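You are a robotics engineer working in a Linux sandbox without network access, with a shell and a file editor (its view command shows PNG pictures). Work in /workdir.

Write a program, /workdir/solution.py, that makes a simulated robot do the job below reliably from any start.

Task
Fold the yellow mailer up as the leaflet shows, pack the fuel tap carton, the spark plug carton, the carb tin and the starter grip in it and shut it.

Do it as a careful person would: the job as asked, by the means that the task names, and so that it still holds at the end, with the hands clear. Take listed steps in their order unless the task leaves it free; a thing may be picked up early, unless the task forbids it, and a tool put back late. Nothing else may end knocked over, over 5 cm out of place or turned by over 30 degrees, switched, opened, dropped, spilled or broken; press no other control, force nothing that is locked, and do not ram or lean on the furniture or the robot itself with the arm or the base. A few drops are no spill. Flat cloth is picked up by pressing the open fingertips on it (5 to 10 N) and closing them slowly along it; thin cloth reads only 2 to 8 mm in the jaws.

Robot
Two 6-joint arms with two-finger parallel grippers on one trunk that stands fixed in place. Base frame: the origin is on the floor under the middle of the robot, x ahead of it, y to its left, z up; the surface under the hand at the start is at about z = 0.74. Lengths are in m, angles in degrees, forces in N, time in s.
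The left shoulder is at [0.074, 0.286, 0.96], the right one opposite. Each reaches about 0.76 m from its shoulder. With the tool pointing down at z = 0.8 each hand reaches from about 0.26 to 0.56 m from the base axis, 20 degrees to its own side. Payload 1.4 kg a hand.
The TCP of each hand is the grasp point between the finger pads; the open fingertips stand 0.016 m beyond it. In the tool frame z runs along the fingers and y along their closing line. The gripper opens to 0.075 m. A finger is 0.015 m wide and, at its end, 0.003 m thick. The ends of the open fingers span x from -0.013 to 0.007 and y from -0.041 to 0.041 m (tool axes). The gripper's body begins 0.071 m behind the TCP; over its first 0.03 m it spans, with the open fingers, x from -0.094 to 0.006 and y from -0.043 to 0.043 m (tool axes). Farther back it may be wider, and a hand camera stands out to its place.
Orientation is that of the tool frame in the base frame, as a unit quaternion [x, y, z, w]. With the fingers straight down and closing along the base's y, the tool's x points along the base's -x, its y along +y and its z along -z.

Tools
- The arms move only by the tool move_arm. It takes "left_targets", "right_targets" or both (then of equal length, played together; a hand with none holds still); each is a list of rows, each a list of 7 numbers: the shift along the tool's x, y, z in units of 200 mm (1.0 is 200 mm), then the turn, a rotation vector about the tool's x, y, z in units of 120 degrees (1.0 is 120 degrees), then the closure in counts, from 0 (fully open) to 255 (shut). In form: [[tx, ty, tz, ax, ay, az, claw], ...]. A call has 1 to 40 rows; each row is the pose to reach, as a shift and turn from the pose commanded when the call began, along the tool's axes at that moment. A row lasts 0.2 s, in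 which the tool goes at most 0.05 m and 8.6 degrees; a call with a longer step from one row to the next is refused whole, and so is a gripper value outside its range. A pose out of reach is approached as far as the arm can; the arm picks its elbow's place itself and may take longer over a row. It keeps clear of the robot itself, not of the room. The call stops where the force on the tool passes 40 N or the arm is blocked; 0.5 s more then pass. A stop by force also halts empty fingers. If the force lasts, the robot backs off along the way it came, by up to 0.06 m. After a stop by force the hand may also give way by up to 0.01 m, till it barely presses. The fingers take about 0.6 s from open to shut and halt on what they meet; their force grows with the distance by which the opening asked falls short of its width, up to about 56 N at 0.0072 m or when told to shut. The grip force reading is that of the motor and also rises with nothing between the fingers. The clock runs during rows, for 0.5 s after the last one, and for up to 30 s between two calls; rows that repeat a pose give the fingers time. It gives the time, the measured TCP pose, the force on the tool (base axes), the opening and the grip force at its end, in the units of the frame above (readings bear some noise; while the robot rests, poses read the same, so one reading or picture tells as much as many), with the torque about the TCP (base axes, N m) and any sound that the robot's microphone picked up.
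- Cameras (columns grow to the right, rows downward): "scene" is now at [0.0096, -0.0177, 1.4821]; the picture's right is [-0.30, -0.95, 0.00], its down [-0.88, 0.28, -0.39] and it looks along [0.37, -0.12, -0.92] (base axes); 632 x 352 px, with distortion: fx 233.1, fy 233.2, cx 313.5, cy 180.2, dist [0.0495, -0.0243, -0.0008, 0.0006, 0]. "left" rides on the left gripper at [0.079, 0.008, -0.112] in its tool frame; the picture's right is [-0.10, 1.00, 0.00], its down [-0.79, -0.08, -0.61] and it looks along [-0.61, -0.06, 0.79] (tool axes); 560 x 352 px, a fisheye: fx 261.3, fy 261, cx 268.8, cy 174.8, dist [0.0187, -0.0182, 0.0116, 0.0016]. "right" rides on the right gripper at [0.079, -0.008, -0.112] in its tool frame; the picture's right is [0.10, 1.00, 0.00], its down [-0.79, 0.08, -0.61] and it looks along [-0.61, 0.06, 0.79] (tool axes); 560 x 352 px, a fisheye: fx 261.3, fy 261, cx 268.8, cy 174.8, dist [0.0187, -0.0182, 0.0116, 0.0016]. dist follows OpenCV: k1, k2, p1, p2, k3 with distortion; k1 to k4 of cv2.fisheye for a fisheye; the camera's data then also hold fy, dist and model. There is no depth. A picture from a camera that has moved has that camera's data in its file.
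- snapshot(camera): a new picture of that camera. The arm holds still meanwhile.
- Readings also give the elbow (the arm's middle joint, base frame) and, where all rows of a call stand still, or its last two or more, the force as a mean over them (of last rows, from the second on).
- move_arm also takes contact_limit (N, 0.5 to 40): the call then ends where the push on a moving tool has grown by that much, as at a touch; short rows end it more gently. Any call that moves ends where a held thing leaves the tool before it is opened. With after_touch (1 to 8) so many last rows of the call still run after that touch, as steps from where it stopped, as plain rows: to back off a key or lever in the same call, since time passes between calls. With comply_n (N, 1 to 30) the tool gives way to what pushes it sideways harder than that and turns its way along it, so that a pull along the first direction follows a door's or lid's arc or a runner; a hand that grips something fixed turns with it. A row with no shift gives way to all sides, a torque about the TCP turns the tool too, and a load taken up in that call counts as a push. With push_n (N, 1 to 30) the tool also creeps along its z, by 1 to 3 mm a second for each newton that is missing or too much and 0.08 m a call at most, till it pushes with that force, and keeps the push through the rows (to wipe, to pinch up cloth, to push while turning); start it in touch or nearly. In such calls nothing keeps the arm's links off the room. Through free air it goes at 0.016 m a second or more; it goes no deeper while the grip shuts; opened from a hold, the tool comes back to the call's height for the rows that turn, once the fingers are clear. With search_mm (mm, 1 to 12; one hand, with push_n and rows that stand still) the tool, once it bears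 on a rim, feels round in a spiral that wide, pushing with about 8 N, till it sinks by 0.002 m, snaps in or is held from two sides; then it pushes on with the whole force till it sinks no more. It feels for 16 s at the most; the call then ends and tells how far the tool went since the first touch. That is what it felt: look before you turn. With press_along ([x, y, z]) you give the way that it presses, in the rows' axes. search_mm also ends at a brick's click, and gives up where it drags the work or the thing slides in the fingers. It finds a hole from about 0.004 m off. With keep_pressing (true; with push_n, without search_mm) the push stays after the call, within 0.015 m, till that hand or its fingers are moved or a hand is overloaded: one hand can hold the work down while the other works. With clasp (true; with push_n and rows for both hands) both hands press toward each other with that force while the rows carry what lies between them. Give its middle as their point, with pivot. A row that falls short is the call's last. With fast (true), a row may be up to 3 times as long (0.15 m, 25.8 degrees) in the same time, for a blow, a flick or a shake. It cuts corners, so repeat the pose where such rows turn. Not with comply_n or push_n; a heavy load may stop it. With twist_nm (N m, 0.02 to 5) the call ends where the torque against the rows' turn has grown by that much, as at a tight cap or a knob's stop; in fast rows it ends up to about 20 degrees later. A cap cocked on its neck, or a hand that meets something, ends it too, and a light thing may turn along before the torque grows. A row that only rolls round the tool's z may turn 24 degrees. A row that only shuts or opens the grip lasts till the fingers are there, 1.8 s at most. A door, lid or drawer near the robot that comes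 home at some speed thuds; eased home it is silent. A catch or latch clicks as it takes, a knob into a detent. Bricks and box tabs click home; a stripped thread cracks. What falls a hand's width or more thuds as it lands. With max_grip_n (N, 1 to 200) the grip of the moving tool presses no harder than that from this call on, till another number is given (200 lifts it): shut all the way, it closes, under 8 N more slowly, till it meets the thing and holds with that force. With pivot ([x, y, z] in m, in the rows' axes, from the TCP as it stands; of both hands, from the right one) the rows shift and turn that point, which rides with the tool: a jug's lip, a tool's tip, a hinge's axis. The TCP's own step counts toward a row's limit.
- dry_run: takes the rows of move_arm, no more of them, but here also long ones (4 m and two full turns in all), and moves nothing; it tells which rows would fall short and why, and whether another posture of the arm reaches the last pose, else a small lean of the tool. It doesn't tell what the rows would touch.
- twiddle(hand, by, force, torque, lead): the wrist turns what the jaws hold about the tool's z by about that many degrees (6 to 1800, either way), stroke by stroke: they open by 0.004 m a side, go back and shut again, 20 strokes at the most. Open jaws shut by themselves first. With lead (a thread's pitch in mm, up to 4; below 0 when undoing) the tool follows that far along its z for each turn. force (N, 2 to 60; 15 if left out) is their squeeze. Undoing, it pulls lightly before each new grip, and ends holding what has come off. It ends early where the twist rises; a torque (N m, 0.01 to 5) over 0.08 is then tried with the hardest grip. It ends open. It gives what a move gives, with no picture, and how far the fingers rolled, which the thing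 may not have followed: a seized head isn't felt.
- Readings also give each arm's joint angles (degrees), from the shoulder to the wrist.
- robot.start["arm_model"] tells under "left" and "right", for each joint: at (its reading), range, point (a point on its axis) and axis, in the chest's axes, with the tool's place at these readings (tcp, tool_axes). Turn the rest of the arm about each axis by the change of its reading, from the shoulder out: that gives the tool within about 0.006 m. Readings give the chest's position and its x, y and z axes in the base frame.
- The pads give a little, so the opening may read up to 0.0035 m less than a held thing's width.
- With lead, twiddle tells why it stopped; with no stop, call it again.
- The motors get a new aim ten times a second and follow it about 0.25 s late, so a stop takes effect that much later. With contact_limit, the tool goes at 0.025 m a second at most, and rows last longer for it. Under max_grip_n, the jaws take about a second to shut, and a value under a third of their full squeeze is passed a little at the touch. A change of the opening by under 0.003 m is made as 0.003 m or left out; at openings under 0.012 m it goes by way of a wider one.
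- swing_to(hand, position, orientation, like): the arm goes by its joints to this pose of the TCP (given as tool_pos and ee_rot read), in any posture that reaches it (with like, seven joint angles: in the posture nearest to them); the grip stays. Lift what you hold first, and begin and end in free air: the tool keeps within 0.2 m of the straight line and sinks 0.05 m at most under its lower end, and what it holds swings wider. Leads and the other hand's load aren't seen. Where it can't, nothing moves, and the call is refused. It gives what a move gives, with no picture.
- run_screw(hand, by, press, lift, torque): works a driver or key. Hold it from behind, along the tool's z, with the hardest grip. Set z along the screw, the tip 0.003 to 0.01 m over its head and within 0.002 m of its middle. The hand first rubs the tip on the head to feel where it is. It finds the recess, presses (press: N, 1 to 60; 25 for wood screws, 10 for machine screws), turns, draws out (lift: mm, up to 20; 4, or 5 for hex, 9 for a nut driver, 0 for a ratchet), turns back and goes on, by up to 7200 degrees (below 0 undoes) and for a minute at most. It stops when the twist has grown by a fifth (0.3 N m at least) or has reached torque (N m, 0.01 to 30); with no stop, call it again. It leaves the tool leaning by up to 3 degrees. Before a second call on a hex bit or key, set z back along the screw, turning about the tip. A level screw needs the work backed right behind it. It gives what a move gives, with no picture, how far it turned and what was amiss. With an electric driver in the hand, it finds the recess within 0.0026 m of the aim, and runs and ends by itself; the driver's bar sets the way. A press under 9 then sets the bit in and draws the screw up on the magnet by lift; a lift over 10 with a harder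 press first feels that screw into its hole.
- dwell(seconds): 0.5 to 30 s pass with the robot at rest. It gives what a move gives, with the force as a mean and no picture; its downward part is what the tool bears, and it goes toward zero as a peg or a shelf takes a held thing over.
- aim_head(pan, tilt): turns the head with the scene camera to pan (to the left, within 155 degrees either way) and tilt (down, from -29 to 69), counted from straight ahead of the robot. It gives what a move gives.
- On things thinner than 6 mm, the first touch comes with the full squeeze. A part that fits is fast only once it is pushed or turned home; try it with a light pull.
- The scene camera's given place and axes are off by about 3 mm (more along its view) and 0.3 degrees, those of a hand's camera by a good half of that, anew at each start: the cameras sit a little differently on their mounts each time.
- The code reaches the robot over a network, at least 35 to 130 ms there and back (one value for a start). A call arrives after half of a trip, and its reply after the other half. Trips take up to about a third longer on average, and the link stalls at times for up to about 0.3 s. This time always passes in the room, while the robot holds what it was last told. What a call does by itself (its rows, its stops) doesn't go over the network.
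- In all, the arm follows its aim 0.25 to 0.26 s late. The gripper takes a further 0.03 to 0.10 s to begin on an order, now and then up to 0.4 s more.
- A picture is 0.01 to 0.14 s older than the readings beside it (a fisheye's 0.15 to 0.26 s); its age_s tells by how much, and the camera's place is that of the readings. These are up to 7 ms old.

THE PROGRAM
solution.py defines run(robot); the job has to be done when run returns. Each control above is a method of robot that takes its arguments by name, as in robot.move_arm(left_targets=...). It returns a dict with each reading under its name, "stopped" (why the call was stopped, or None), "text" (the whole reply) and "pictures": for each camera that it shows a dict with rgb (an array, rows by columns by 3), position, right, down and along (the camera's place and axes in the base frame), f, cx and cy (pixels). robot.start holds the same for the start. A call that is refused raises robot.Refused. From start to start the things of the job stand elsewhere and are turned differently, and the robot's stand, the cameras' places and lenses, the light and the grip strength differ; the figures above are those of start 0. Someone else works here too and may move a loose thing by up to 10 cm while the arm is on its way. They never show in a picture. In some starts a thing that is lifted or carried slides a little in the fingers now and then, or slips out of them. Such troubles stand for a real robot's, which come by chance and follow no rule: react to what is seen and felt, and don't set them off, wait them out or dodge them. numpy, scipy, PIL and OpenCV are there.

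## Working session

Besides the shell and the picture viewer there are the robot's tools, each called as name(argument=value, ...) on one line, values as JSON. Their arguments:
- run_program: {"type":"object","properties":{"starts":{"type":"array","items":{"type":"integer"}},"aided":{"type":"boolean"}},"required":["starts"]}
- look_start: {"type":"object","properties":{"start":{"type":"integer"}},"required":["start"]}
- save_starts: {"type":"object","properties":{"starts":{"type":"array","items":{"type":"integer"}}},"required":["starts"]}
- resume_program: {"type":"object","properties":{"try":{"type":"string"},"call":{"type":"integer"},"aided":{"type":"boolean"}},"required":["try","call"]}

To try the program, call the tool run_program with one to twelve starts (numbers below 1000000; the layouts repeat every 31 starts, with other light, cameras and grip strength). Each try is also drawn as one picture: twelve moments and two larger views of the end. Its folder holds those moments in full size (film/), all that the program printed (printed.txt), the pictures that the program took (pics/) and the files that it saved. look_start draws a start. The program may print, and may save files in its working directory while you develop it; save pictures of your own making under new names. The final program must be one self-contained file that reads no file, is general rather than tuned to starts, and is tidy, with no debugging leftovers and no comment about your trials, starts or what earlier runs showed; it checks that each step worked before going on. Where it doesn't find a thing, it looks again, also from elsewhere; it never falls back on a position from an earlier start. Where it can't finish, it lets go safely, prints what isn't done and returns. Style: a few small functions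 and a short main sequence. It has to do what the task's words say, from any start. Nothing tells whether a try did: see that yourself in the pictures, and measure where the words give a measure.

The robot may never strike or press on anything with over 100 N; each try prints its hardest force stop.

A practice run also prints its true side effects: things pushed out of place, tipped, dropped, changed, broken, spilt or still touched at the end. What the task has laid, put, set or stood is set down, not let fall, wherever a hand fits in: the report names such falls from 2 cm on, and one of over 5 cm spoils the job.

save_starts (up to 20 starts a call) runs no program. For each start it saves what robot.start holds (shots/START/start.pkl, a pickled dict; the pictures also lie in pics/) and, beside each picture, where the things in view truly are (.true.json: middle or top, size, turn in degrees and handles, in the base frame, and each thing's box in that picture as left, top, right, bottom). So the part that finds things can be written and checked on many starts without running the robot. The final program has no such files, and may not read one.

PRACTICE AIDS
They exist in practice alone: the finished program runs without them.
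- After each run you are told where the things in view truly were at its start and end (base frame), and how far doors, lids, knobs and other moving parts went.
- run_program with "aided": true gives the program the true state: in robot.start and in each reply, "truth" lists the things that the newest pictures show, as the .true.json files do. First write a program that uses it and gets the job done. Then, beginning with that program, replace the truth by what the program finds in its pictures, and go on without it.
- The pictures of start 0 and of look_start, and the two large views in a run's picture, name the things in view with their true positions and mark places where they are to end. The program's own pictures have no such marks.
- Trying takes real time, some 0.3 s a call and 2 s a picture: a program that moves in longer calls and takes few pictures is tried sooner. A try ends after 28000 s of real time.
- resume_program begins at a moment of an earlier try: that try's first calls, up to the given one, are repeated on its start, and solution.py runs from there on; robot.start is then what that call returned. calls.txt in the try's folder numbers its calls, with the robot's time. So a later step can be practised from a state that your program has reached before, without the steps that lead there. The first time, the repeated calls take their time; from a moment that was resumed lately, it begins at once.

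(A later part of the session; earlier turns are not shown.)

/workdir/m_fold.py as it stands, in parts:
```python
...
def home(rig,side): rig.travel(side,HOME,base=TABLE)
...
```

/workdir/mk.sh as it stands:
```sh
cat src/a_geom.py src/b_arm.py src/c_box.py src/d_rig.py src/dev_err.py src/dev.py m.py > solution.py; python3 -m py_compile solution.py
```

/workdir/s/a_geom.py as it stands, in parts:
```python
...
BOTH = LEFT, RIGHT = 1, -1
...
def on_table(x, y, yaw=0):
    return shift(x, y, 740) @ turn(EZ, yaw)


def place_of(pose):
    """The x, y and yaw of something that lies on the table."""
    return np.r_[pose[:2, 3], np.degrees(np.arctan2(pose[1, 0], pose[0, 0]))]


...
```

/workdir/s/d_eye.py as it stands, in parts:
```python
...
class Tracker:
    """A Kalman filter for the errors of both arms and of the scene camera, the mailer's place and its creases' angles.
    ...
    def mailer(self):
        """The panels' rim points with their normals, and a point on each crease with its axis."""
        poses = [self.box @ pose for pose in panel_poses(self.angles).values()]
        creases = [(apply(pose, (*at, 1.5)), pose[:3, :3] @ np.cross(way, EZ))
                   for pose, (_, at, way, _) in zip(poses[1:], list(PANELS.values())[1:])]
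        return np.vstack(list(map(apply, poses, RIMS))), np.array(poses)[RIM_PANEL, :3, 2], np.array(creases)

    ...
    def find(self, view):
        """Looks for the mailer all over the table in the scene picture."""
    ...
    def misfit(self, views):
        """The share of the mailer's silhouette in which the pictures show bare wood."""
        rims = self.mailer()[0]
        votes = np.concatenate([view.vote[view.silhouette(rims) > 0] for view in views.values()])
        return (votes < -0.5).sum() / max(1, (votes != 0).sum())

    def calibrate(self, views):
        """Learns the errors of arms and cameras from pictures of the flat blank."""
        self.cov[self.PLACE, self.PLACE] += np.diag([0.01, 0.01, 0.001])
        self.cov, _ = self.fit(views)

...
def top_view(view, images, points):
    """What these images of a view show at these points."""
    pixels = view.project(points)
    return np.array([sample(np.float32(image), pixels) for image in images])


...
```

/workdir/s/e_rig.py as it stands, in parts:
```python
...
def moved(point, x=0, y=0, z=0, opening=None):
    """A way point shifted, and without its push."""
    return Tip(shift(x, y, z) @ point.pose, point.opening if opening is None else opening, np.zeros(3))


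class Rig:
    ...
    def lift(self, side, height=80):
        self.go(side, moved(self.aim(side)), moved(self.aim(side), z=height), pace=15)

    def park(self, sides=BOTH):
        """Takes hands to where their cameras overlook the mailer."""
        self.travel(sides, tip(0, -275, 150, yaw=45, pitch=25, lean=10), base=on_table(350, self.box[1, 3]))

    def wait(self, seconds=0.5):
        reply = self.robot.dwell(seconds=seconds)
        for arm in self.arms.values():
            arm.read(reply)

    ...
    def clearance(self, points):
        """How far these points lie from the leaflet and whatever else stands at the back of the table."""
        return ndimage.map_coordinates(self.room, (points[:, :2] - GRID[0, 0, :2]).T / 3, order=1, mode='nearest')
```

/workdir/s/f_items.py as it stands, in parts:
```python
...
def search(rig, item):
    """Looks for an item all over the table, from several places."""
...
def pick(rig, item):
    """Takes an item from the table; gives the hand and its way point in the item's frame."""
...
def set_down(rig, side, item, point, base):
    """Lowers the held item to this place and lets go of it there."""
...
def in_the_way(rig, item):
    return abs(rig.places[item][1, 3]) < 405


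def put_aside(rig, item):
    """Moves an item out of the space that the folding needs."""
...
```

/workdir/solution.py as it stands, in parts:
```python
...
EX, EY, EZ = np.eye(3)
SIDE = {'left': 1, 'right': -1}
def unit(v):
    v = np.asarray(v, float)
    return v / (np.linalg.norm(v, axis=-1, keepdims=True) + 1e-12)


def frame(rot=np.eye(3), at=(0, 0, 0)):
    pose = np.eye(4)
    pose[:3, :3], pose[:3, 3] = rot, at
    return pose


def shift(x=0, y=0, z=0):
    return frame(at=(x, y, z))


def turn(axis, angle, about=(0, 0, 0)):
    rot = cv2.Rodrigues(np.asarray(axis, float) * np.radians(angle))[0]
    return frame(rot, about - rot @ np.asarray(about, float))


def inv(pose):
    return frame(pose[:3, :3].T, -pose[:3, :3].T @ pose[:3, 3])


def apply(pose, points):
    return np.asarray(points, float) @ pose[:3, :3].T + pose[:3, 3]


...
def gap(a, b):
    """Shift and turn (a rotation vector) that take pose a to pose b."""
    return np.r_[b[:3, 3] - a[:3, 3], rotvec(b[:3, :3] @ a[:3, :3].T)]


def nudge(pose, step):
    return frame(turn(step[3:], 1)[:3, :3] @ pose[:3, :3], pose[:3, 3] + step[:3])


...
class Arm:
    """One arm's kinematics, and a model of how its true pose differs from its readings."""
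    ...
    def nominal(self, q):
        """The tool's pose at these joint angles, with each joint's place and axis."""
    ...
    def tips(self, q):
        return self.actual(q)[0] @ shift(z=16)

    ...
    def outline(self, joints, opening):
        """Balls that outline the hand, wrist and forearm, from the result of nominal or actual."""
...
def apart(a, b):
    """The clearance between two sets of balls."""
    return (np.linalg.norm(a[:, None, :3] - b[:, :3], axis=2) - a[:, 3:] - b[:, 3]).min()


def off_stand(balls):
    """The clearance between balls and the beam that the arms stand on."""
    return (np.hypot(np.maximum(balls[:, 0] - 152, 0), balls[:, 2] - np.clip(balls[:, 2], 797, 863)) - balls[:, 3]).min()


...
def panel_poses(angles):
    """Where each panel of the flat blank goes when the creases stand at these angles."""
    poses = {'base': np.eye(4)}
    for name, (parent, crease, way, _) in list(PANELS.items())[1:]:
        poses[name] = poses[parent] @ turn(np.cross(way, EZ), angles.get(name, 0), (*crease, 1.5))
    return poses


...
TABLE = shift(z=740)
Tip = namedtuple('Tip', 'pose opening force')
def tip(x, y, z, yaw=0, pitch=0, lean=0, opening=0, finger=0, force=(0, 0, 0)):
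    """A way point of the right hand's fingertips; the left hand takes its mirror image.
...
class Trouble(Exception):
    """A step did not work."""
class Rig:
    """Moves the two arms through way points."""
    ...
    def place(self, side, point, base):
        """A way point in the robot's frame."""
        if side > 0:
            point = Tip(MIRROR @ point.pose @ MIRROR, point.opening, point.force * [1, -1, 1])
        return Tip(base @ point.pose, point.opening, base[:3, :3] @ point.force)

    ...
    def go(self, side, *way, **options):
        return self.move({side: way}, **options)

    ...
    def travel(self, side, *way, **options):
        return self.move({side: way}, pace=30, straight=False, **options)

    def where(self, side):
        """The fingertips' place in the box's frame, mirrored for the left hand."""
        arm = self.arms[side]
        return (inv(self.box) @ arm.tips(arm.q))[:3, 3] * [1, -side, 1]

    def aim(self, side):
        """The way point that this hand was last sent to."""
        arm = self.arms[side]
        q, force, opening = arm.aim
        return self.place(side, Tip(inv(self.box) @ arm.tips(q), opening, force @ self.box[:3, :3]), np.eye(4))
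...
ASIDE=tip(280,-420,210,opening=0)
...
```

```bash
cd /workdir && cat > s/g_flat.py <<'E'


TOUR = [tip(330, -160, 120), tip(310, -210, 100, 0, 12, 50), tip(370, -190, 100, 0, 0, 58), tip(370, -210, 140, 55, 15, 22),
        tip(370, -220, 110, 90, 28, -5), tip(420, -230, 160, 90, 18, -25), tip(330, -200, 110, 90, 0, 5),
        tip(390, -230, 130, 40, 28, 10), tip(340, -150, 120, -20, 15, 25)]


def survey(rig):
    """Looks at the flat blank from many postures, which calibrates the arms, and finds the items and the leaflet."""
    rig.travel(BOTH, ASIDE, base=TABLE)
    rig.robot.aim_head(pan=0, tilt=62)
    rig.eye.find(rig.pictures('scene')['scene'])
    views = []
    for point in [ASIDE] + TOUR:
        rig.travel(BOTH, point, base=TABLE)
        pictures = rig.pictures('scene', 'left', 'right')
        rig.eye.calibrate(pictures)
        views.append(pictures)
    rig.box, rig.nearest = rig.eye.box, rig.eye.mailer()[0][:, 0].min()
    bare = np.any([top_view(each['scene'], [each['scene'].warm], GRID)[0] > 0.5 for each in views], axis=0)
    blobs, _ = ndimage.label(~bare & (GRID[..., 0] > 480))
    rig.room = 3 * ndimage.distance_transform_edt(bare | ~np.isin(blobs, np.setdiff1d(blobs[-1], 0)))
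    for item in ITEMS:
        fit, rig.places[item] = spot(item, [view for each in views for view in each.values()], GRID)
        if fit < 0.3:
            search(rig, item)


def clear_table(rig):
    for item in sorted(ITEMS, key=lambda item: -abs(rig.places[item][1, 3])):
        if in_the_way(rig, item):
            put_aside(rig, item)


def between(a, b, share):
    """A place of the mailer on the way from one to another."""
    middle = shift(90)
    return nudge(a @ middle, share * gap(a @ middle, b @ middle)) @ inv(middle)


def drag(rig, goal, spots, **tilt):
    """Presses a fingertip of each hand on the card at these spots of the mailer and slides it to the goal."""
    def point(side, share, z, push=0, pull=0):
        x, y, _ = apply(between(rig.box, goal, share), spots[side])
        way = unit(apply(goal, spots[side]) - apply(rig.box, spots[side])) * [1, -side, 0]
        return tip(x, -side * y, z, force=push * (pull * way - EZ), **tilt)

    rig.move({side: [point(side, 0, 60)] for side in BOTH}, 30, TABLE, straight=False)
    rig.move({side: [point(side, 0, 12), point(side, 0, 3), point(side, 0, 3, 6.5)] for side in BOTH}, 5, TABLE)
    rig.move({side: [point(side, share, 3, 6.5, 0.52) for share in np.linspace(0, 1, 5)] for side in BOTH}, 6, TABLE)
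    rig.move({side: [point(side, 1, 3, 4), point(side, 1, 3), point(side, 1, 60)] for side in BOTH}, 6, TABLE)
    rig.box = goal


def awkwardness(rig, goal):
    """How badly the flat blank would lie there for raising the back wall, and how near it would come to the leaflet."""
    x, y, yaw = place_of(goal)
    rims = np.vstack(RIMS)[::3]
    gaps = [rig.clearance(apply(between(rig.box, goal, share), rims)).min() for share in np.linspace(0, 1, 5)]
    centre = apply(goal, (90, 0, 0))
    ahead = centre[0] - np.clip(rig.nearest + 185, 410, 455)
    return (abs(ahead) / (8 if ahead < 0 else 12) + abs(centre[1]) / 50 + abs(yaw) / 6
            + max(0, 20 - gaps[-1]) / 2 + max(0, min(15, gaps[0]) - min(gaps)) / 2)


def better_place(rig):
    """A clearly better place for the flat blank that one drag can reach, if there is one."""
    now = place_of(rig.box)[2]
    yaws = {np.clip(yaw, now - 35, now + 35) for yaw in (0, 8, 16)}
    goals = [on_table(x, y, yaw) @ shift(-90) for x in range(380, 456, 15) for y in range(0, 121, 20) for yaw in yaws]
    best = min(goals, key=lambda goal: awkwardness(rig, goal))
    return best if awkwardness(rig, best) < awkwardness(rig, rig.box) - 2 else None


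def square_up(rig):
    """Slides and turns the flat blank until its lid points away from the robot."""
    for _ in range(7):
        rig.park()
        rig.look()
        goal = better_place(rig)
        if goal is None:
            return
        middle = between(rig.box, goal, 0.5)
        along = np.clip(apply(inv(middle), (380, 0, 0))[0], -20, 150)
        drag(rig, goal, {side: (along, 0, 0) + side * 80 * middle[1, :3] for side in BOTH}, pitch=14, lean=20)


def hold_down(rig, x, y, force, **tilt):
    """Presses the right hand's fingertips on the card."""
    rig.travel(RIGHT, tip(x, y, 70, **tilt))
    rig.go(RIGHT, tip(x, y, 12, **tilt), tip(x, y, 2, **tilt), tip(x, y, 2, force=-force * EZ, **tilt), pace=5)


def moment(angle, rest=0):
    """The torque (N mm) that holds the front or back wall at this angle, when it would spring back to rest."""
    def fresh(angle):
        return 210 * np.interp(angle, (0, 20, 55, 180), (0, 1.4, 2.1, 2.4))

    return fresh(angle) if rest < 1 else np.clip(fresh(rest / 0.6) * (angle - rest) / (rest / 0.6 - rest), 0, fresh(angle))


def finish(rig, expected):
    """Takes the hands away from the mailer and looks at it."""
    rig.park()
    rig.look(expected)


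def bend_ear(rig):
    """Curls up the left back ear by its edge, so that a finger can get under the blank."""
    def edge(y, z, force=(0, 0, 0)):
        return tip(92, y, z, lean=15, opening=30, finger=-1, force=force)

    def bent(angle):
        cos, sin, lifting = np.cos(np.radians(angle)), np.sin(np.radians(angle)), min(1, angle / 15)
        return edge(-104.9 - 60 * cos, 1.5 + 60 * sin, (0, 4.5 * cos + lifting * sin, lifting * cos - 4.5 * sin))

    hold_down(rig, 50, 45, 16, lean=28, pitch=18, yaw=-20)
    rig.travel(LEFT, edge(-178, 40))
    rig.go(LEFT, edge(-178, 10))
    rig.go(LEFT, edge(-176, 1, (0, 0, -4)), edge(-176, 1, (0, 4, -4)), edge(-161, 1, (0, 4, -4)), edge(-165, 1, (0, 4.5, -2)),
           *map(bent, (10, 20, 30, 42)), pace=3)
    rig.go(LEFT, moved(bent(42)), edge(-190, 45))
    rig.lift(RIGHT)
    finish(rig, {('back ear', LEFT): 17})


def wedge(x, y, z, force=(0, 0, 0)):
    """One finger laid low, to go under the card."""
    return tip(x, y, z, pitch=12, lean=55, opening=55, finger=-1, force=force)


def start_front(rig):
    """Creases the front wall: holds it down and lifts the rest of the blank."""
    def lifting(angle, share=1):
        pose = turn(-EY, angle, (-66.5, 0, 1.5))
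        return wedge(*apply(pose, (112, -112, 2)), pose[:3, 2] * share * (moment(angle) / 178 + 0.6))

    def holding(angle, force):
        return tip(*apply(panel_poses({'front': angle})['front'], (-82, 20, 2 + angle / 12)), 90, 10, -8, force=-force * EZ)

    hold_down(rig, -82, 20, 18, yaw=90, pitch=10, lean=-8)
    rig.travel(LEFT, wedge(112, -180, 40))
    rig.go(LEFT, wedge(112, -180, 12))
    rig.go(LEFT, wedge(112, -175, 3), wedge(112, -114, 3), pace=4)
    rig.go(LEFT, *map(lifting, range(10, 71, 10)))
    rig.wait(12)
    rig.move({LEFT: [lifting(55, 0.6), lifting(40, 0.3), lifting(28, 0.2), lifting(14, 0.2), lifting(0, 0)],
              RIGHT: [holding(0, 12), holding(0, 5), holding(10, 5), holding(22, 5), holding(34, 5)]})
    rig.go(LEFT, wedge(112, -180, 5), wedge(112, -195, 40))
    rig.lift(RIGHT)
    finish(rig, {'front': 33, ('back ear', LEFT): 17})


def start_back(rig):
    """Creases the back wall from underneath."""
    def under(angle, y=-95, rest=0, push=2):
        pose = panel_poses({'back': angle})['back']
        return wedge(*apply(pose, (118, y, 1)), pose[:3, :3] @ (0, push, moment(angle, rest) / 51.5))

    hold_down(rig, 50, 45, 16, lean=28, pitch=18, yaw=-20)
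    rig.travel(LEFT, wedge(118, -182, 40))
    rig.go(LEFT, wedge(118, -182, 12))
    rig.go(LEFT, wedge(118, -178, 4), wedge(118, -130, 3), wedge(118, -105, 4, (0, 2, 0)), wedge(118, -95, 5, (0, 4, 0)),
           *map(under, (15, 30, 45, 62)), pace=4)
    rig.wait(2)
    rig.go(LEFT, under(30, -100, 30, 0), under(22, -185, 30, 0), moved(under(22, -200), z=30), pace=6)
    rig.lift(RIGHT)
    finish(rig, {'back': 30, 'lid': 0, ('back ear', LEFT): 17})


def behind_lid(angle, radius, y, rest, pull=0, lean=62, pitch=-9):
    """The fingertips behind the lid, pushing it and the back wall to this angle."""
    torque = moment(angle, rest)
    at = apply(panel_poses({'back': angle, 'lid': torque * (1 - 63 / radius) / 15})['lid'], (66.5 + radius, y, -4))
    out = unit((at - (66.5, 0, 0)) * (1, 0, 1))
    return tip(*at, pitch=pitch, lean=lean, force=np.cross(out, EY) * torque / radius - out * pull)


def raise_back(rig):
    """Pushes the back wall past upright by the lid."""
    rest = rig.angles['back']
    hold_down(rig, -18, 25, 18, yaw=90, lean=-24, pitch=22)
    rig.travel(LEFT, behind_lid(rest - 10, 110, -185, rest))
    rig.go(LEFT, behind_lid(rest - 10, 110, -122, rest), behind_lid(rest, 110, -115, rest))
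    for angle, radius, y, pull in ((35, 110, -104, 0), (50, 108, -95, 1), (65, 100, -85, 2.5), (80, 95, -75, 3),
                                   (95, 90, -70, 3), (108, 88, -70, 2)):
        if angle > rest:
            rig.go(LEFT, behind_lid(angle, radius, y, rest, pull))
    rig.wait(10)
    rig.go(LEFT, behind_lid(92, 90, -70, 64), behind_lid(76, 95, -80, 64), behind_lid(54, 110, -95, 64), behind_lid(50, 110, -190, 64))
    rig.lift(RIGHT, 70)
    finish(rig, {'back': 62, 'lid': 2})


def overbend_back(rig):
    """Bends the back wall far enough over that it springs back to upright."""
    rest = rig.angles['back']
    rig.travel(RIGHT, tip(0, -210, 120, lean=22))
    hold_down(rig, 20, -183, 20, lean=22)
    rig.travel(LEFT, behind_lid(rest - 12, 125, -195, rest, 0, 66, -8))
    rig.go(LEFT, behind_lid(rest - 10, 135, -70, rest, 0, 66, -8), behind_lid(rest, 135, -65, rest, 0, 66, -8))
    for angle, radius, y, pull, lean in ((80, 135, -60, 0.5, 66), (92, 125, -50, 1.5, 66), (104, 112, -40, 2.5, 62), (116, 100, -30, 3.5, 56),
                                         (128, 90, -15, 4, 45), (138, 82, -5, 3.5, 38), (146, 78, 0, 2, 33)):
        if angle > rest:
            rig.go(LEFT, behind_lid(angle, radius, y, rest, pull, lean, -8), pace=6)
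    rig.wait(30)
    rig.go(LEFT, *[behind_lid(angle, radius, y, 90, 0, lean, -8) for angle, radius, y, lean in (
        (135, 86, -5, 40), (120, 100, -25, 54), (105, 115, -40, 62), (90, 130, -65, 66), (75, 130, -90, 66), (70, 130, -190, 66))])
    rig.lift(RIGHT, 60)
    finish(rig, {'back': 86, 'lid': 2})


def work_place(rig):
    """Where the mailer is to stand for the rest of the job."""
    return on_table(415, 0)


def off_place(rig):
    miss = place_of(inv(work_place(rig)) @ rig.box)
    return np.hypot(*miss[:2]) > 14 or abs(miss[2]) > 4


def move_to_work_place(rig):
    rig.travel(BOTH, tip(0, -230, 110, lean=15))
    drag(rig, work_place(rig), {side: (0, side * 190, 0) for side in BOTH}, lean=15)
    rig.travel(BOTH, tip(-30, -220, 130, lean=25))
    finish(rig, {})
E
cat > s/h_walls.py <<'E'


def on_front(angle, opening=0, lean=None, above=0, press=0):
    """The jaws round the front wall at this angle."""
    at = apply(panel_poses({'front': angle})['front'], (-100.5, -70, 3))
    return tip(*at + above * EZ, 90, 28, angle - 90 if lean is None else lean, opening, -1, -press * EZ)


def let_go_of_front(rig):
    side, rig.holder = rig.holder, None
    if side:
        loose = moved(rig.aim(side), opening=36)
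        rig.go(side, loose, loose)
        rig.go(side, moved(loose, 0, -10, 55), pace=10)
        rig.park(side)


def hold_front(rig, side):
    """Pinches the front wall, stands it upright and holds the mailer down by it."""
    if rig.holder == side:
        return
    if rig.holder:
        point = tip(-67.5, -70, 35, yaw=90, pitch=28, opening=36)
        rig.travel(side, moved(point, -15, -60, 90), moved(point, 0, -10, 55))
        rig.go(side, point, moved(point, opening=0), moved(point, opening=0), max_grip_n=200)
        rig.move({side: [on_front(93, press=10)], -side: [moved(rig.aim(-side), opening=36)]}, 4)
        let_go_of_front(rig)
    else:
        angle = rig.angles['front']
        lean, opening, end = max(angle - 90, -25), np.interp(angle, (30, 60), (32, 40)), max(angle, 65)
        point = on_front(angle, opening, lean, 4)
        rig.travel(side, moved(point, -25, -60, 90), moved(point, -20, 0, 42))
        rig.go(side, point, pace=5)
        rig.go(side, on_front(angle, opening / 2 + 3, lean, 3), on_front((angle + end) / 2, opening / 3, lean, press=2),
               *[on_front(end, 0, lean, press=4)] * 2, pace=4, max_grip_n=200)
        rig.go(side, on_front(93, press=10), pace=4)
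    rig.holder = side
    rig.look({'front': 90})
    if rig.angles['front'] < 75:
        raise Trouble('the front wall is not in the jaws')


def on_ear(rig, name, angle, x, rest=0, **hand):
    """The fingertips on the outside of an ear at this angle."""
    pose = panel_poses({'front': 90, 'back': rig.angles['back'], (name, RIGHT): angle})[name, RIGHT]
    return tip(*apply(pose, (x, -150.9, -3)), force=pose[:3, 2] * np.clip((angle - rest) / 25, 0, 2), **hand)


def fold_back_ear(rig, side):
    def push(angle, rest=0):
        return on_ear(rig, 'back ear', angle, 103, rest,
                      pitch=np.interp(angle, (0, 60, 90), (15, 36, 52)), lean=np.interp(angle, (60, 120), (56, 0)))

    hold_front(rig, -side)
    rig.travel(side, moved(push(-30), -40, -80, 50), moved(push(-30), 0, -60, 20))
    rig.go(side, push(-30), *map(push, range(-10, 156, 15)))
    rig.wait(15)
    rig.go(side, *[push(angle, 100) for angle in range(135, 50, -20)], pace=10)
    rig.go(side, moved(push(55), -40, -50, 60), pace=15)
    rig.park(side)
    rig.look({('back ear', side): 90, 'back': rig.angles['back'] - 4})


def fold_front_ear(rig, side):
    def push(angle, opening=72, rest=0):
        return on_ear(rig, 'front ear', angle, -97, rest, yaw=90, pitch=40, opening=opening, finger=-1)

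    hold_front(rig, -side)
    rig.travel(side, moved(push(-25), 0, -30, 80))
    rig.go(side, push(-25), *map(push, range(0, 121, 15)), push(140, 50), push(160, 24))
    rig.wait(10)
    rig.go(side, push(140, 50, 100), *[push(angle, rest=100) for angle in range(115, 50, -20)], pace=10)
    rig.go(side, moved(push(55), 0, -40, 70), pace=15)
    rig.park(side)
    rig.look({('front ear', side): 90})


def chain(side, outer, top, inner):
    """The angles of a side wall's three creases."""
    return {('outer', side): outer, ('top', side): top, ('inner', side): inner}


def on_chain(outer, top, inner, lean=55, push=0, pull=0, depth=3, opening=0):
    """A fingertip behind a side wall's end. With no opening given, the other finger stays outside the outer wall."""
    pose = panel_poses(chain(RIGHT, outer, top, inner))['inner', RIGHT]
    at, force = apply(pose, (-8, -222.1, -depth)), pose[:3, 2] * push + pose[:3, 1] * pull
    if opening is None:
        opening, force = (at[1] + 110) / np.cos(np.radians(lean)), force * EZ
    return tip(*at, pitch=25, lean=lean, opening=opening, finger=1, force=force)


def raise_chain(rig, side, lifted, lowered):
    """Gets under a side wall while the other hand lifts the mailer, and swings it upright."""
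    def under(y, z=3):
        return tip(-35, y, z, pitch=15, lean=55)

    rig.travel(side, under(-270, 70))
    rig.go(-side, lifted, pace=4)
    rig.go(side, under(-262, 8), under(-258), under(-228), pace=5)
    rig.move({side: [on_chain(16, 0, 0, push=0.5), on_chain(22, 3, 3, push=1.5)], -side: lowered}, 5)
    rig.look(chain(side, 22, 3, 3))
    if rig.angles['outer', side] < 10:
        raise Trouble('the finger is not under the side wall')
    rig.go(side, *[on_chain(angle, bend, bend, push=push)
                   for angle, bend, push in ((30, 7, 2), (45, 9, 2.4), (60, 10, 2.6), (75, 10, 2.8), (90, 11, 3))])


def on_wall(opening=0, z=28, press=0, roll=0):
    """The jaws round a rolled side wall."""
    point = tip(-8, -105, z, pitch=25, opening=opening, force=-press * EZ)
    return point._replace(pose=turn(EX, roll, (0, -110, 0)) @ point.pose)


def roll_chain(rig, side):
    """Rolls an upright side wall over the ears, and squeezes it until its tabs are at their slots."""
    rig.go(side, on_chain(90, 30, 15, 40, 4.3), on_chain(90, 45, 15, 25, 5, -0.5, opening=70),
           on_chain(90, 60, 15, 20, 5.5, -1, opening=70), on_chain(90, 75, 15, 18, 6, -1, opening=None), pace=5)
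    rig.go(side, *[on_chain(90, 88, inner, lean, 7, depth=1, opening=None)
                   for inner, lean in ((22, 16), (34, 12), (47, 8), (62, 4), (77, 0))], pace=4)
    rig.go(side, tip(-8, -104, 18, 0, 25, -6, 20, force=-3 * EZ), *[tip(-8, -107, 18, 0, 25, -11, 15, force=-3 * EZ)] * 2, pace=3)
    rig.go(side, on_wall(30, 18), on_wall(30, 18), on_wall(30, 36))


def seat_wall(rig, side):
    """Strokes a rolled wall downwards, so that its tabs go into their slots."""
    rig.go(side, on_wall(30, 36), on_wall(0, 36), on_wall(0, 36), max_grip_n=10)
    rig.go(side, on_wall(0, 34, 14), on_wall(0, 26, 14), pace=4)
    rig.go(side, on_wall(), on_wall(30), on_wall(30, 100))


def raise_right_wall(rig):
    hold_front(rig, LEFT)
    held = rig.aim(LEFT)
    raise_chain(rig, RIGHT, moved(held, z=28), [moved(held, z=5), held])
    rig.go(RIGHT, on_chain(70, 6, 6, push=1), on_chain(50, 4, 4), on_chain(36, 4, 4), pace=10)
    rig.go(RIGHT, moved(on_chain(36, 4, 4), 0, -30, 60), pace=15)
    rig.park(RIGHT)
    rig.look({**chain(RIGHT, 48, 5, 5), 'back': rig.angles['back'] - 5})


def nudge_back(rig):
    """Brings the back wall upright again by a touch on the lid's wing."""
    def touch(x, y=-135):
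        return tip(x, y, 122, yaw=45, lean=42, pitch=42)

    rig.travel(RIGHT, touch(110, -230), touch(128, -185))
    rig.go(RIGHT, touch(128), touch(95), touch(74), pace=5)
    rig.wait(3)
    rig.go(RIGHT, touch(95), touch(100, -190), pace=6)


def roll_right_wall(rig):
    hold_front(rig, LEFT)
    nudge_back(rig)
    rig.travel(RIGHT, moved(on_chain(38, 4, 4), 0, -30, 50))
    rig.go(RIGHT, on_chain(38, 4, 4), *[on_chain(angle, bend, bend, push=push)
                                        for angle, bend, push in ((50, 5, 0.5), (62, 7, 1.5), (75, 9, 2.5), (90, 12, 3.2))])
    roll_chain(rig, RIGHT)
    seat_wall(rig, RIGHT)
    let_go_of_front(rig)
    finish(rig, {**chain(RIGHT, 90, 80, 100), 'front': 88, 'back': 88})


def hold_wall(rig, side):
    rig.travel(side, on_wall(30, 100))
    rig.go(side, on_wall(30), on_wall(), on_wall(press=6), max_grip_n=20)


def let_go_of_wall(rig, side):
    rig.go(side, on_wall(), on_wall(30), on_wall(30, 100))


def lean_lid_back(rig):
    """Bends the lid back a little, so that its wing is clear of the left wall."""
    def push(angle, force=0):
        return tip(*apply(panel_poses({'back': 90, 'lid': angle})['lid'], (215, -40, 4)), yaw=25, pitch=45,
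                   force=(force, 0, force * np.sin(np.radians(angle))))

    hold_wall(rig, RIGHT)
    rig.travel(LEFT, push(20))
    rig.go(LEFT, push(0), push(-15, 2), push(-36, 3.5))
    rig.wait(2)
    rig.go(LEFT, push(-15), push(10), pace=10)
    let_go_of_wall(rig, RIGHT)
    finish(rig, {'lid': -8})


def roll_left_wall(rig):
    hold_wall(rig, RIGHT)
    raise_chain(rig, LEFT, on_wall(roll=6), [on_wall(roll=1), on_wall(press=8)])
    roll_chain(rig, LEFT)
    seat_wall(rig, LEFT)
    let_go_of_wall(rig, RIGHT)
    finish(rig, {**chain(LEFT, 90, 80, 100), 'front': 90, 'back': 88})


def carry_to_work_place(rig):
    """Moves the made-up mailer by its two side walls."""
    rig.travel(BOTH, on_wall(30, 100))
    rig.go(BOTH, on_wall(30), on_wall(), on_wall(), on_wall(z=31), max_grip_n=20)
    rig.box = work_place(rig) @ shift(-5)
    rig.go(BOTH, on_wall(z=31), on_wall(press=2), pace=5)
    let_go_of_wall(rig, BOTH)
    finish(rig, {})
E
cat > s/i_shut.py <<'E'


def pack(rig, item):
    """Sets an item down in its place in the mailer."""
    side, point = pick(rig, item)
    x, y, yaw = item.slot
    heading = -side * np.degrees(np.arctan2(-point.pose[1, 0], -point.pose[0, 0]))
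    slot = rig.box @ shift(x, y, 3) @ turn(EZ, -side * yaw - heading)
    rig.go(side, moved(point, z=78), base=rig.places[item], pace=15)
    rig.travel(side, moved(point, z=78), base=slot)
    rig.places[item] = slot
    done = set_down(rig, side, item, point, slot)
    rig.park(side)
    return done


def panel(name, angles):
    """The pose of a panel of the lid, once the walls stand."""
    return panel_poses({'back': 88, **angles})[name]


def pinch(name, angles, point, slant, opening=0, back=0, force=(0, 0, 0)):
    """The jaws round a panel of the lid, coming from its side at this slant."""
    ahead = np.array([-np.cos(np.radians(slant)), np.sin(np.radians(slant)), 0])
    pose = panel(name, angles) @ frame(np.c_[np.cross(EZ, ahead), EZ, ahead], (*point, 1.5)) @ shift(z=-back)
    return Tip(pose, opening, np.array(force, float))


def crease_tuck(rig):
    def hold(angle, lid, opening=0, back=0, press=0):
        return pinch('tuck', {'lid': lid, 'tuck': angle}, (290, -66), 77, opening, back, -press * EZ)

    lid, tuck = rig.angles['lid'], rig.angles['tuck']
    rig.travel(BOTH, hold(tuck, lid, 50, 50))
    rig.go(BOTH, hold(tuck, lid, 50), hold(tuck, lid), hold(tuck, lid), max_grip_n=20)
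    rig.go(BOTH, *[hold(angle, -14, press=min(5, angle / 8)) for angle in (20, 40, 60, 80, 96) if angle > tuck], pace=5)
    rig.wait(10)
    rig.go(BOTH, hold(80, -12, press=3), hold(58, -10), hold(58, -10, 40), hold(58, -10, 40, 50))
    finish(rig, {'tuck': 54, 'lid': lid})


def crease_wings(rig):
    def hold(angle, opening=0, back=0):
        return pinch(('wing', RIGHT), {'lid': rig.angles['lid'], ('wing', RIGHT): angle}, (205, -124), 75, opening, back)

    rig.travel(BOTH, hold(20, 64, 65))
    rig.go(BOTH, hold(20, 64), hold(20), hold(20), max_grip_n=20)
    rig.go(BOTH, *map(hold, (40, 60, 80, 94)))
    rig.wait(5)
    rig.go(BOTH, hold(75), hold(52), hold(52, 30), hold(52, 30, 60))
    finish(rig, {('wing', side): 53 for side in BOTH})


def flatten_wing(rig, side):
    """Squeezes a wing flat against the lid, so that it springs back to square."""
    def hold(opening, press=0):
        return tip(-25, -105, 36, pitch=35, opening=opening, force=-press * EZ)

    def straddle(y, front, opening, push=0):
        pose = pinch('lid', {'lid': rig.angles['lid']}, (203, y), 80).pose @ shift(0, front)
        return Tip(turn(EZ, -18, pose[:3, 3]) @ pose @ shift(0, -opening / 2), opening, push * EY)

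    rig.travel(-side, moved(hold(30), -40, 0, 70))
    rig.go(-side, hold(30), hold(0), hold(0, 10), max_grip_n=20)
    rig.look()
    rig.travel(side, straddle(-165, 32, 50))
    rig.go(side, straddle(-125, 32, 50), straddle(-110, 32, 50, 0.5), straddle(-97, 32, 50, 2.5), straddle(-66, 32, 45, 2.5),
           straddle(-64, 7, 18), pace=5)
    rig.wait(4)
    rig.go(side, straddle(-70, 52, 72), straddle(-140, 52, 72))
    rig.go(-side, hold(0), hold(30), moved(hold(30), -40, 0, 70))
    finish(rig, {('wing', side): 92, 'lid': rig.angles['lid']})


def on_lid(lid, tuck, lean=None, force=(0, 0, 0), radius=38, above=0, behind=0):
    """The front finger on the tuck flap. With no lean given, the other finger is on the lid, or so far behind it."""
    angles = {'lid': lid, 'tuck': tuck}
    front = apply(panel('tuck', angles), (259.5 + radius, 38, 0))
    span = apply(panel('lid', angles), (221.5, 38, -behind)) - front
    opening = 68
    if lean is None:
        lean, opening = -np.degrees(np.arctan2(span[2], span[0])), min(74, np.linalg.norm(span))
    return tip(*front + above * EZ, 90, 28, lean, opening, 1, force)


def shut(rig):
    """Lowers the lid by its tuck flap, steers the flap behind the front wall and presses the lid home."""
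    def backstop(x, y, z, press=0):
        return tip(x, y, z, yaw=6, lean=55, force=-press * EZ)

    def on_top(lid, lean, press=0, above=0):
        return tip(*apply(panel('lid', {'lid': lid}), (221.5, 38, 0)) + above * EZ, 90, 28, lean, 70, -1, -press * EZ)

    lid, tuck = rig.angles['lid'], rig.angles['tuck']
    rig.travel(RIGHT, moved(on_lid(lid, tuck, -28, radius=30), -30, -60, 50), on_lid(lid, tuck, -28, radius=30, above=22))
    rig.go(RIGHT, on_lid(lid, tuck, -28, radius=30, above=4))
    rig.go(RIGHT, on_lid(10, 58, -22, -1.5 * EZ, 30, 2), on_lid(25, 62, -12, -2 * EZ, 33, 2), on_lid(38, 64, -2, -2 * EZ, 36, 2),
           on_lid(46, 64, force=-1.5 * EZ), pace=5)
    rig.travel(LEFT, backstop(80, -150, 70))
    rig.go(LEFT, backstop(84, -100, 15), backstop(78, -40, 10), backstop(74, -40, 1), backstop(74, -40, 1, 10), pace=6)
    for lid, tuck, push, behind in ((48, 80, 1.5, 12), (50, 95, 3, 14), (52, 110, 3.5, 8), (52, 120, 2.5, 0), (54, 126, 1, 0),
                                    (62, 124, 0, 0), (70, 122, 0, 0)):
        rig.go(RIGHT, on_lid(lid, tuck, force=(push, 0, -1), behind=behind), pace=4)
    for point in (on_top(72, -30, 1), on_top(80, -20, 2), on_top(90, -12, 3), on_top(91, -12, 10)):
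        rig.go(RIGHT, point, pace=4)
    rig.wait(3)
    rig.go(RIGHT, on_top(90, -12), on_top(90, -12, above=70))
    rig.go(LEFT, backstop(74, -40, 1), backstop(84, -60, 12), backstop(84, -170, 70))
    finish(rig, {'lid': 91, 'tuck': 90})
E
cat > s/z_dev.py <<'E'


import pickle,glob,os,time
_LOG=open('log.txt','w')
def log(*a): print(*a,file=_LOG,flush=True)
np.set_printoptions(precision=1,suppress=True,linewidth=200)
TN={'front wall':'front','back wall':'back','lid':'lid','tuck flap':'tuck'}
for _n,_s in SIDE.items():
    for _a,_b in (('front ear','front ear'),('back ear','back ear'),('outer wall','outer'),('wall top','top'),('inner wall','inner'),('lid wing','wing')): TN[_n+' '+_a]=(_b,_s)
def sh(n): return n if isinstance(n,str) else 'LR'[n[1]<0]+{'front ear':'Fe','back ear':'Be'}.get(n[0],n[0][0])
def I(v): return '['+' '.join(str(int(round(x))) for x in v)+']'
class Count:
    def __init__(s,r,n=0): s.r=r; s.n=n; s.start=r.start; s.Refused=r.Refused; s.t=0; s.truth={}; s.keep=[]
    def __getattr__(s,k):
        def f(**kw):
            s.n+=1; r=getattr(s.r,k)(**kw); s.t=r.get('time',s.t); s.last=r
            if k=='snapshot':
                for t in r.get('truth',()): s.truth[t['name']]=t
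            for l in r.get('text','').split('\n'):
                if any(w in l for w in ('click','thud','crack','out of reach','as far as','left the tool')): log('   TEXT',s.n,l[-110:])
            return r
        return f
def true_state(truth):
    T={t['name'][14:]:t for t in truth if t['name'].startswith('yellow mailer')}
    ang={TN[n]:t['now'] for n,t in T.items() if n in TN}
    def incl(n):
        a=np.array(T[n]['axis']); a*=np.sign(a[2]) or 1; return np.degrees(np.arctan2(a[2],np.hypot(*a[:2])*np.sign(a[0])))
    if '' in T and T['']['tilt']<3:
        for n in T:
            if 'back ear' in n and 'back' not in ang: ang['back']=incl(n)
            if 'front ear' in n and 'front' not in ang: ang['front']=180-incl(n) if incl(n)>1 else 0
        for n in T:
            if 'wing' in n and 'back' in ang and 'lid' not in ang: ang['lid']=incl(n)-ang['back']
    box=None
    if '' in T: t=T['']; box=on_table(1000*t['centre'][0],1000*t['centre'][1],t['yaw']+90)
    return box,ang,T
PICS=[]
class DevRig(Rig):
    gauge=None; said={}; verbose=True
    def move(s,ways,pace=8,base=None,straight=True,**kw):
        try: Rig.move(s,ways,pace,base,straight,**kw)
        except Trouble as e:
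            log('STOP',s.robot.n,str(e)[:300],*[(I(s.where(k)),s.arms[k].force,round(s.arms[k].width,1)) for k in ways]); raise
        if straight and s.verbose:
            for side,w in ways.items():
                a=s.arms[side]; T=s.place(side,w[-1],base).pose; m=[1,-side,1]
                log('  .',s.robot.n,'LR'[side<0],I(w[-1].pose[:3,3]),'e',I((a.tips(a.q)-T)[:3,3]@s.box[:3,:3]*m),'w',round(a.width))
    def play(s,rows,**kw):
        near=np.array([999.,999,999])
        for row in rows[::2]+rows[-1:]:
            O=[a.outline(a.nominal(row.get(k,a.aim)[0]),row.get(k,a.aim)[2]) for k,a in s.arms.items()]; B=np.vstack(O)
            near=np.minimum(near,(apart(*O),off_stand(B),999 if s.room is None else (s.clearance(B)-B[:,3]).min()))
        if near.min()<8: log('   near',s.robot.n,I(near))
        return Rig.play(s,rows,**kw)
    def pictures(s,*cams):
        s.robot.truth={}; V=Rig.pictures(s,*cams); s.V=V; return V
    def look(s,expected=()):
        before=(s.eye.state.copy(),s.box); Rig.look(s,expected); s.report(expected,before)
    def report(s,expected=(),before=None):
        box,ang,T=true_state(s.robot.truth.values()); o=''
        if box is not None:
            if s.gauge is None: s.gauge=s.box@inv(box); log('gauge',place_of(s.box)-place_of(box))
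            o='err'+I(place_of(inv(s.gauge@box)@s.box))+(f" tilt{T['']['tilt']}" if T['']['tilt']>1 else '')
        w=[f"{sh(n)}={a:.0f}"+(f"/{ang[n]:.0f}" if n in ang else '') for n,a in s.angles.items() if n in dict(expected) or abs(a-ang.get(n,a))>5 or abs(s.said.get(n,0)-ang.get(n,a))>3]
        s.said={n:ang.get(n,a) for n,a in s.angles.items()}
        log(f' look{len(PICS)} c{s.robot.n}',I(place_of(s.box)),o,f'mis{s.eye.misfit(s.V):.2f}',*w)
        PICS.append(dict(pics={n:pack_pic(v.picture) for n,v in s.V.items()},poses={n:v.pose for n,v in s.V.items()},truth=list(s.robot.truth.values()),q={k:a.q for k,a in s.arms.items()},before=before,expected=dict(expected),state=s.eye.state.copy()))
    def peek(s,*cams):
        s.pictures(*cams); box,ang,T=true_state(s.robot.truth.values())
        log(' peek c%d'%s.robot.n,'' if box is None else 'box'+I(place_of(inv(s.box)@s.gauge@box))+f" tilt{T['']['tilt']}",*[f'{sh(n)}={a:.0f}' for n,a in ang.items() if abs(a-s.said.get(n,0))>2])
def pack_pic(p): return {**p,'rgb':cv2.imencode('.png',p['rgb'])[1]}
_spot=spot
def spot(item,views,points):
    f,p=_spot(item,views,points); t=RIG.robot.truth.get(item.name); o=''
    if t and p is not None:
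        e=place_of(inv((RIG.gauge if RIG.gauge is not None else np.eye(4))@on_table(1000*t['centre'][0],1000*t['centre'][1],t['yaw']))@p); e[2]=(e[2]+90)%180-90; o='err'+I(e)
    log(' spot',RIG.robot.n,item.name[:5],f'{f:.2f}','' if p is None else I(place_of(p)),o); return f,p
_cg=choose_grasp
def choose_grasp(rig,item):
    r=_cg(rig,item)
    if r[1][1:]!=(15,0) or r[1][0]%180 and item is not TIN: log(' grasp',r)
    return r
def dump(rig):
    d={k:v for k,v in rig.__dict__.items() if k not in('robot','arms','V','eye','places')}
    return pickle.loads(pickle.dumps(dict(t=rig.robot.t,n=rig.robot.n,rig=d,places={i.name:p for i,p in rig.places.items()},state=rig.eye.state,cov=rig.eye.cov,arms={k:a.__dict__ for k,a in rig.arms.items()})))
def load(S,cls):
    rig=cls.__new__(cls); rig.__dict__.update(S['rig']); rig.arms={}
    for k,d in S['arms'].items(): rig.arms[k]=a=Arm.__new__(Arm); a.__dict__.update(d)
    rig.eye=Tracker(rig.arms.values()); rig.eye.state[:]=S['state']; rig.eye.cov=S['cov']; rig.places={i:S['places'][i.name] for i in ITEMS if i.name in S['places']}
    return rig
def dev_run(robot,stages):
    global RIG
    if 'arm_model' in robot.start and robot.start['time']<0.01: rig=DevRig(Count(robot)); first=0
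    else:
        S=[s for f in sorted(glob.glob('/workdir/runs/*/st.pkl')) for s in pickle.load(open(f,'rb')) if abs(s['t']-robot.start['time'])<0.002][-1]
        rig=load(S,DevRig); rig.robot=Count(robot,S['n']); first=S['stage']
    RIG=rig; states=[]
    try:
        for i,f in list(enumerate(stages))[first:]:
            f(rig); rig.wait()
            log(f'== {i} {getattr(f,"__name__","")} done c{rig.robot.n} t{rig.robot.t:.0f}')
            states.append(dict(dump(rig),stage=i+1))
    except Trouble as e: log('TROUBLE',e); rig.robot.snapshot(camera='scene')
    finally:
        pickle.dump(states,open('st.pkl','wb')); pickle.dump(PICS,open('pics.pkl','wb'))
E
cat > m.py <<'E'
def S(f,*a):
    g=lambda rig:f(rig,*a); g.__name__=f.__name__+''.join(' '+str(getattr(x,'name',x))[:5] for x in a); return g
def survey2(rig): survey(rig); rig.report()
def to_place(rig):
    for _ in range(3):
        if off_place(rig): move_to_work_place(rig)
STAGES=[survey2,clear_table,square_up,bend_ear,start_front,start_back,raise_back,overbend_back,to_place,
  S(fold_back_ear,1),S(fold_front_ear,1),S(fold_back_ear,-1),S(fold_front_ear,-1),raise_right_wall,roll_right_wall,lean_lid_back,roll_left_wall,carry_to_work_place,
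  *[S(pack,i) for i in ITEMS],crease_tuck,crease_wings,S(flatten_wing,1),S(flatten_wing,-1),shut]
def run(robot): dev_run(robot,STAGES[:3])
E
echo 'cat s/[a-y]_*.py s/z_dev.py m.py > solution.py; python3 -m py_compile solution.py' > mk.sh; sh mk.sh
cat > lg.sh <<'E'
# lg.sh RUNPREFIX [v]: logs without (with) the move lines
for d in $(ls -d /workdir/runs/$1*); do echo "#### $(basename $d)"; if [ -n "$2" ]; then cat $d/log.txt; else grep -v '^  \.' $d/log.txt; fi | cut -c1-400 | awk '/^==|^TROUBLE/{print " "$0; next}{printf "%s |",$0}' | tr -s ' '; echo; tail -5 $d/printed.txt 2>/dev/null; done
E
```

```text
(no output)
```

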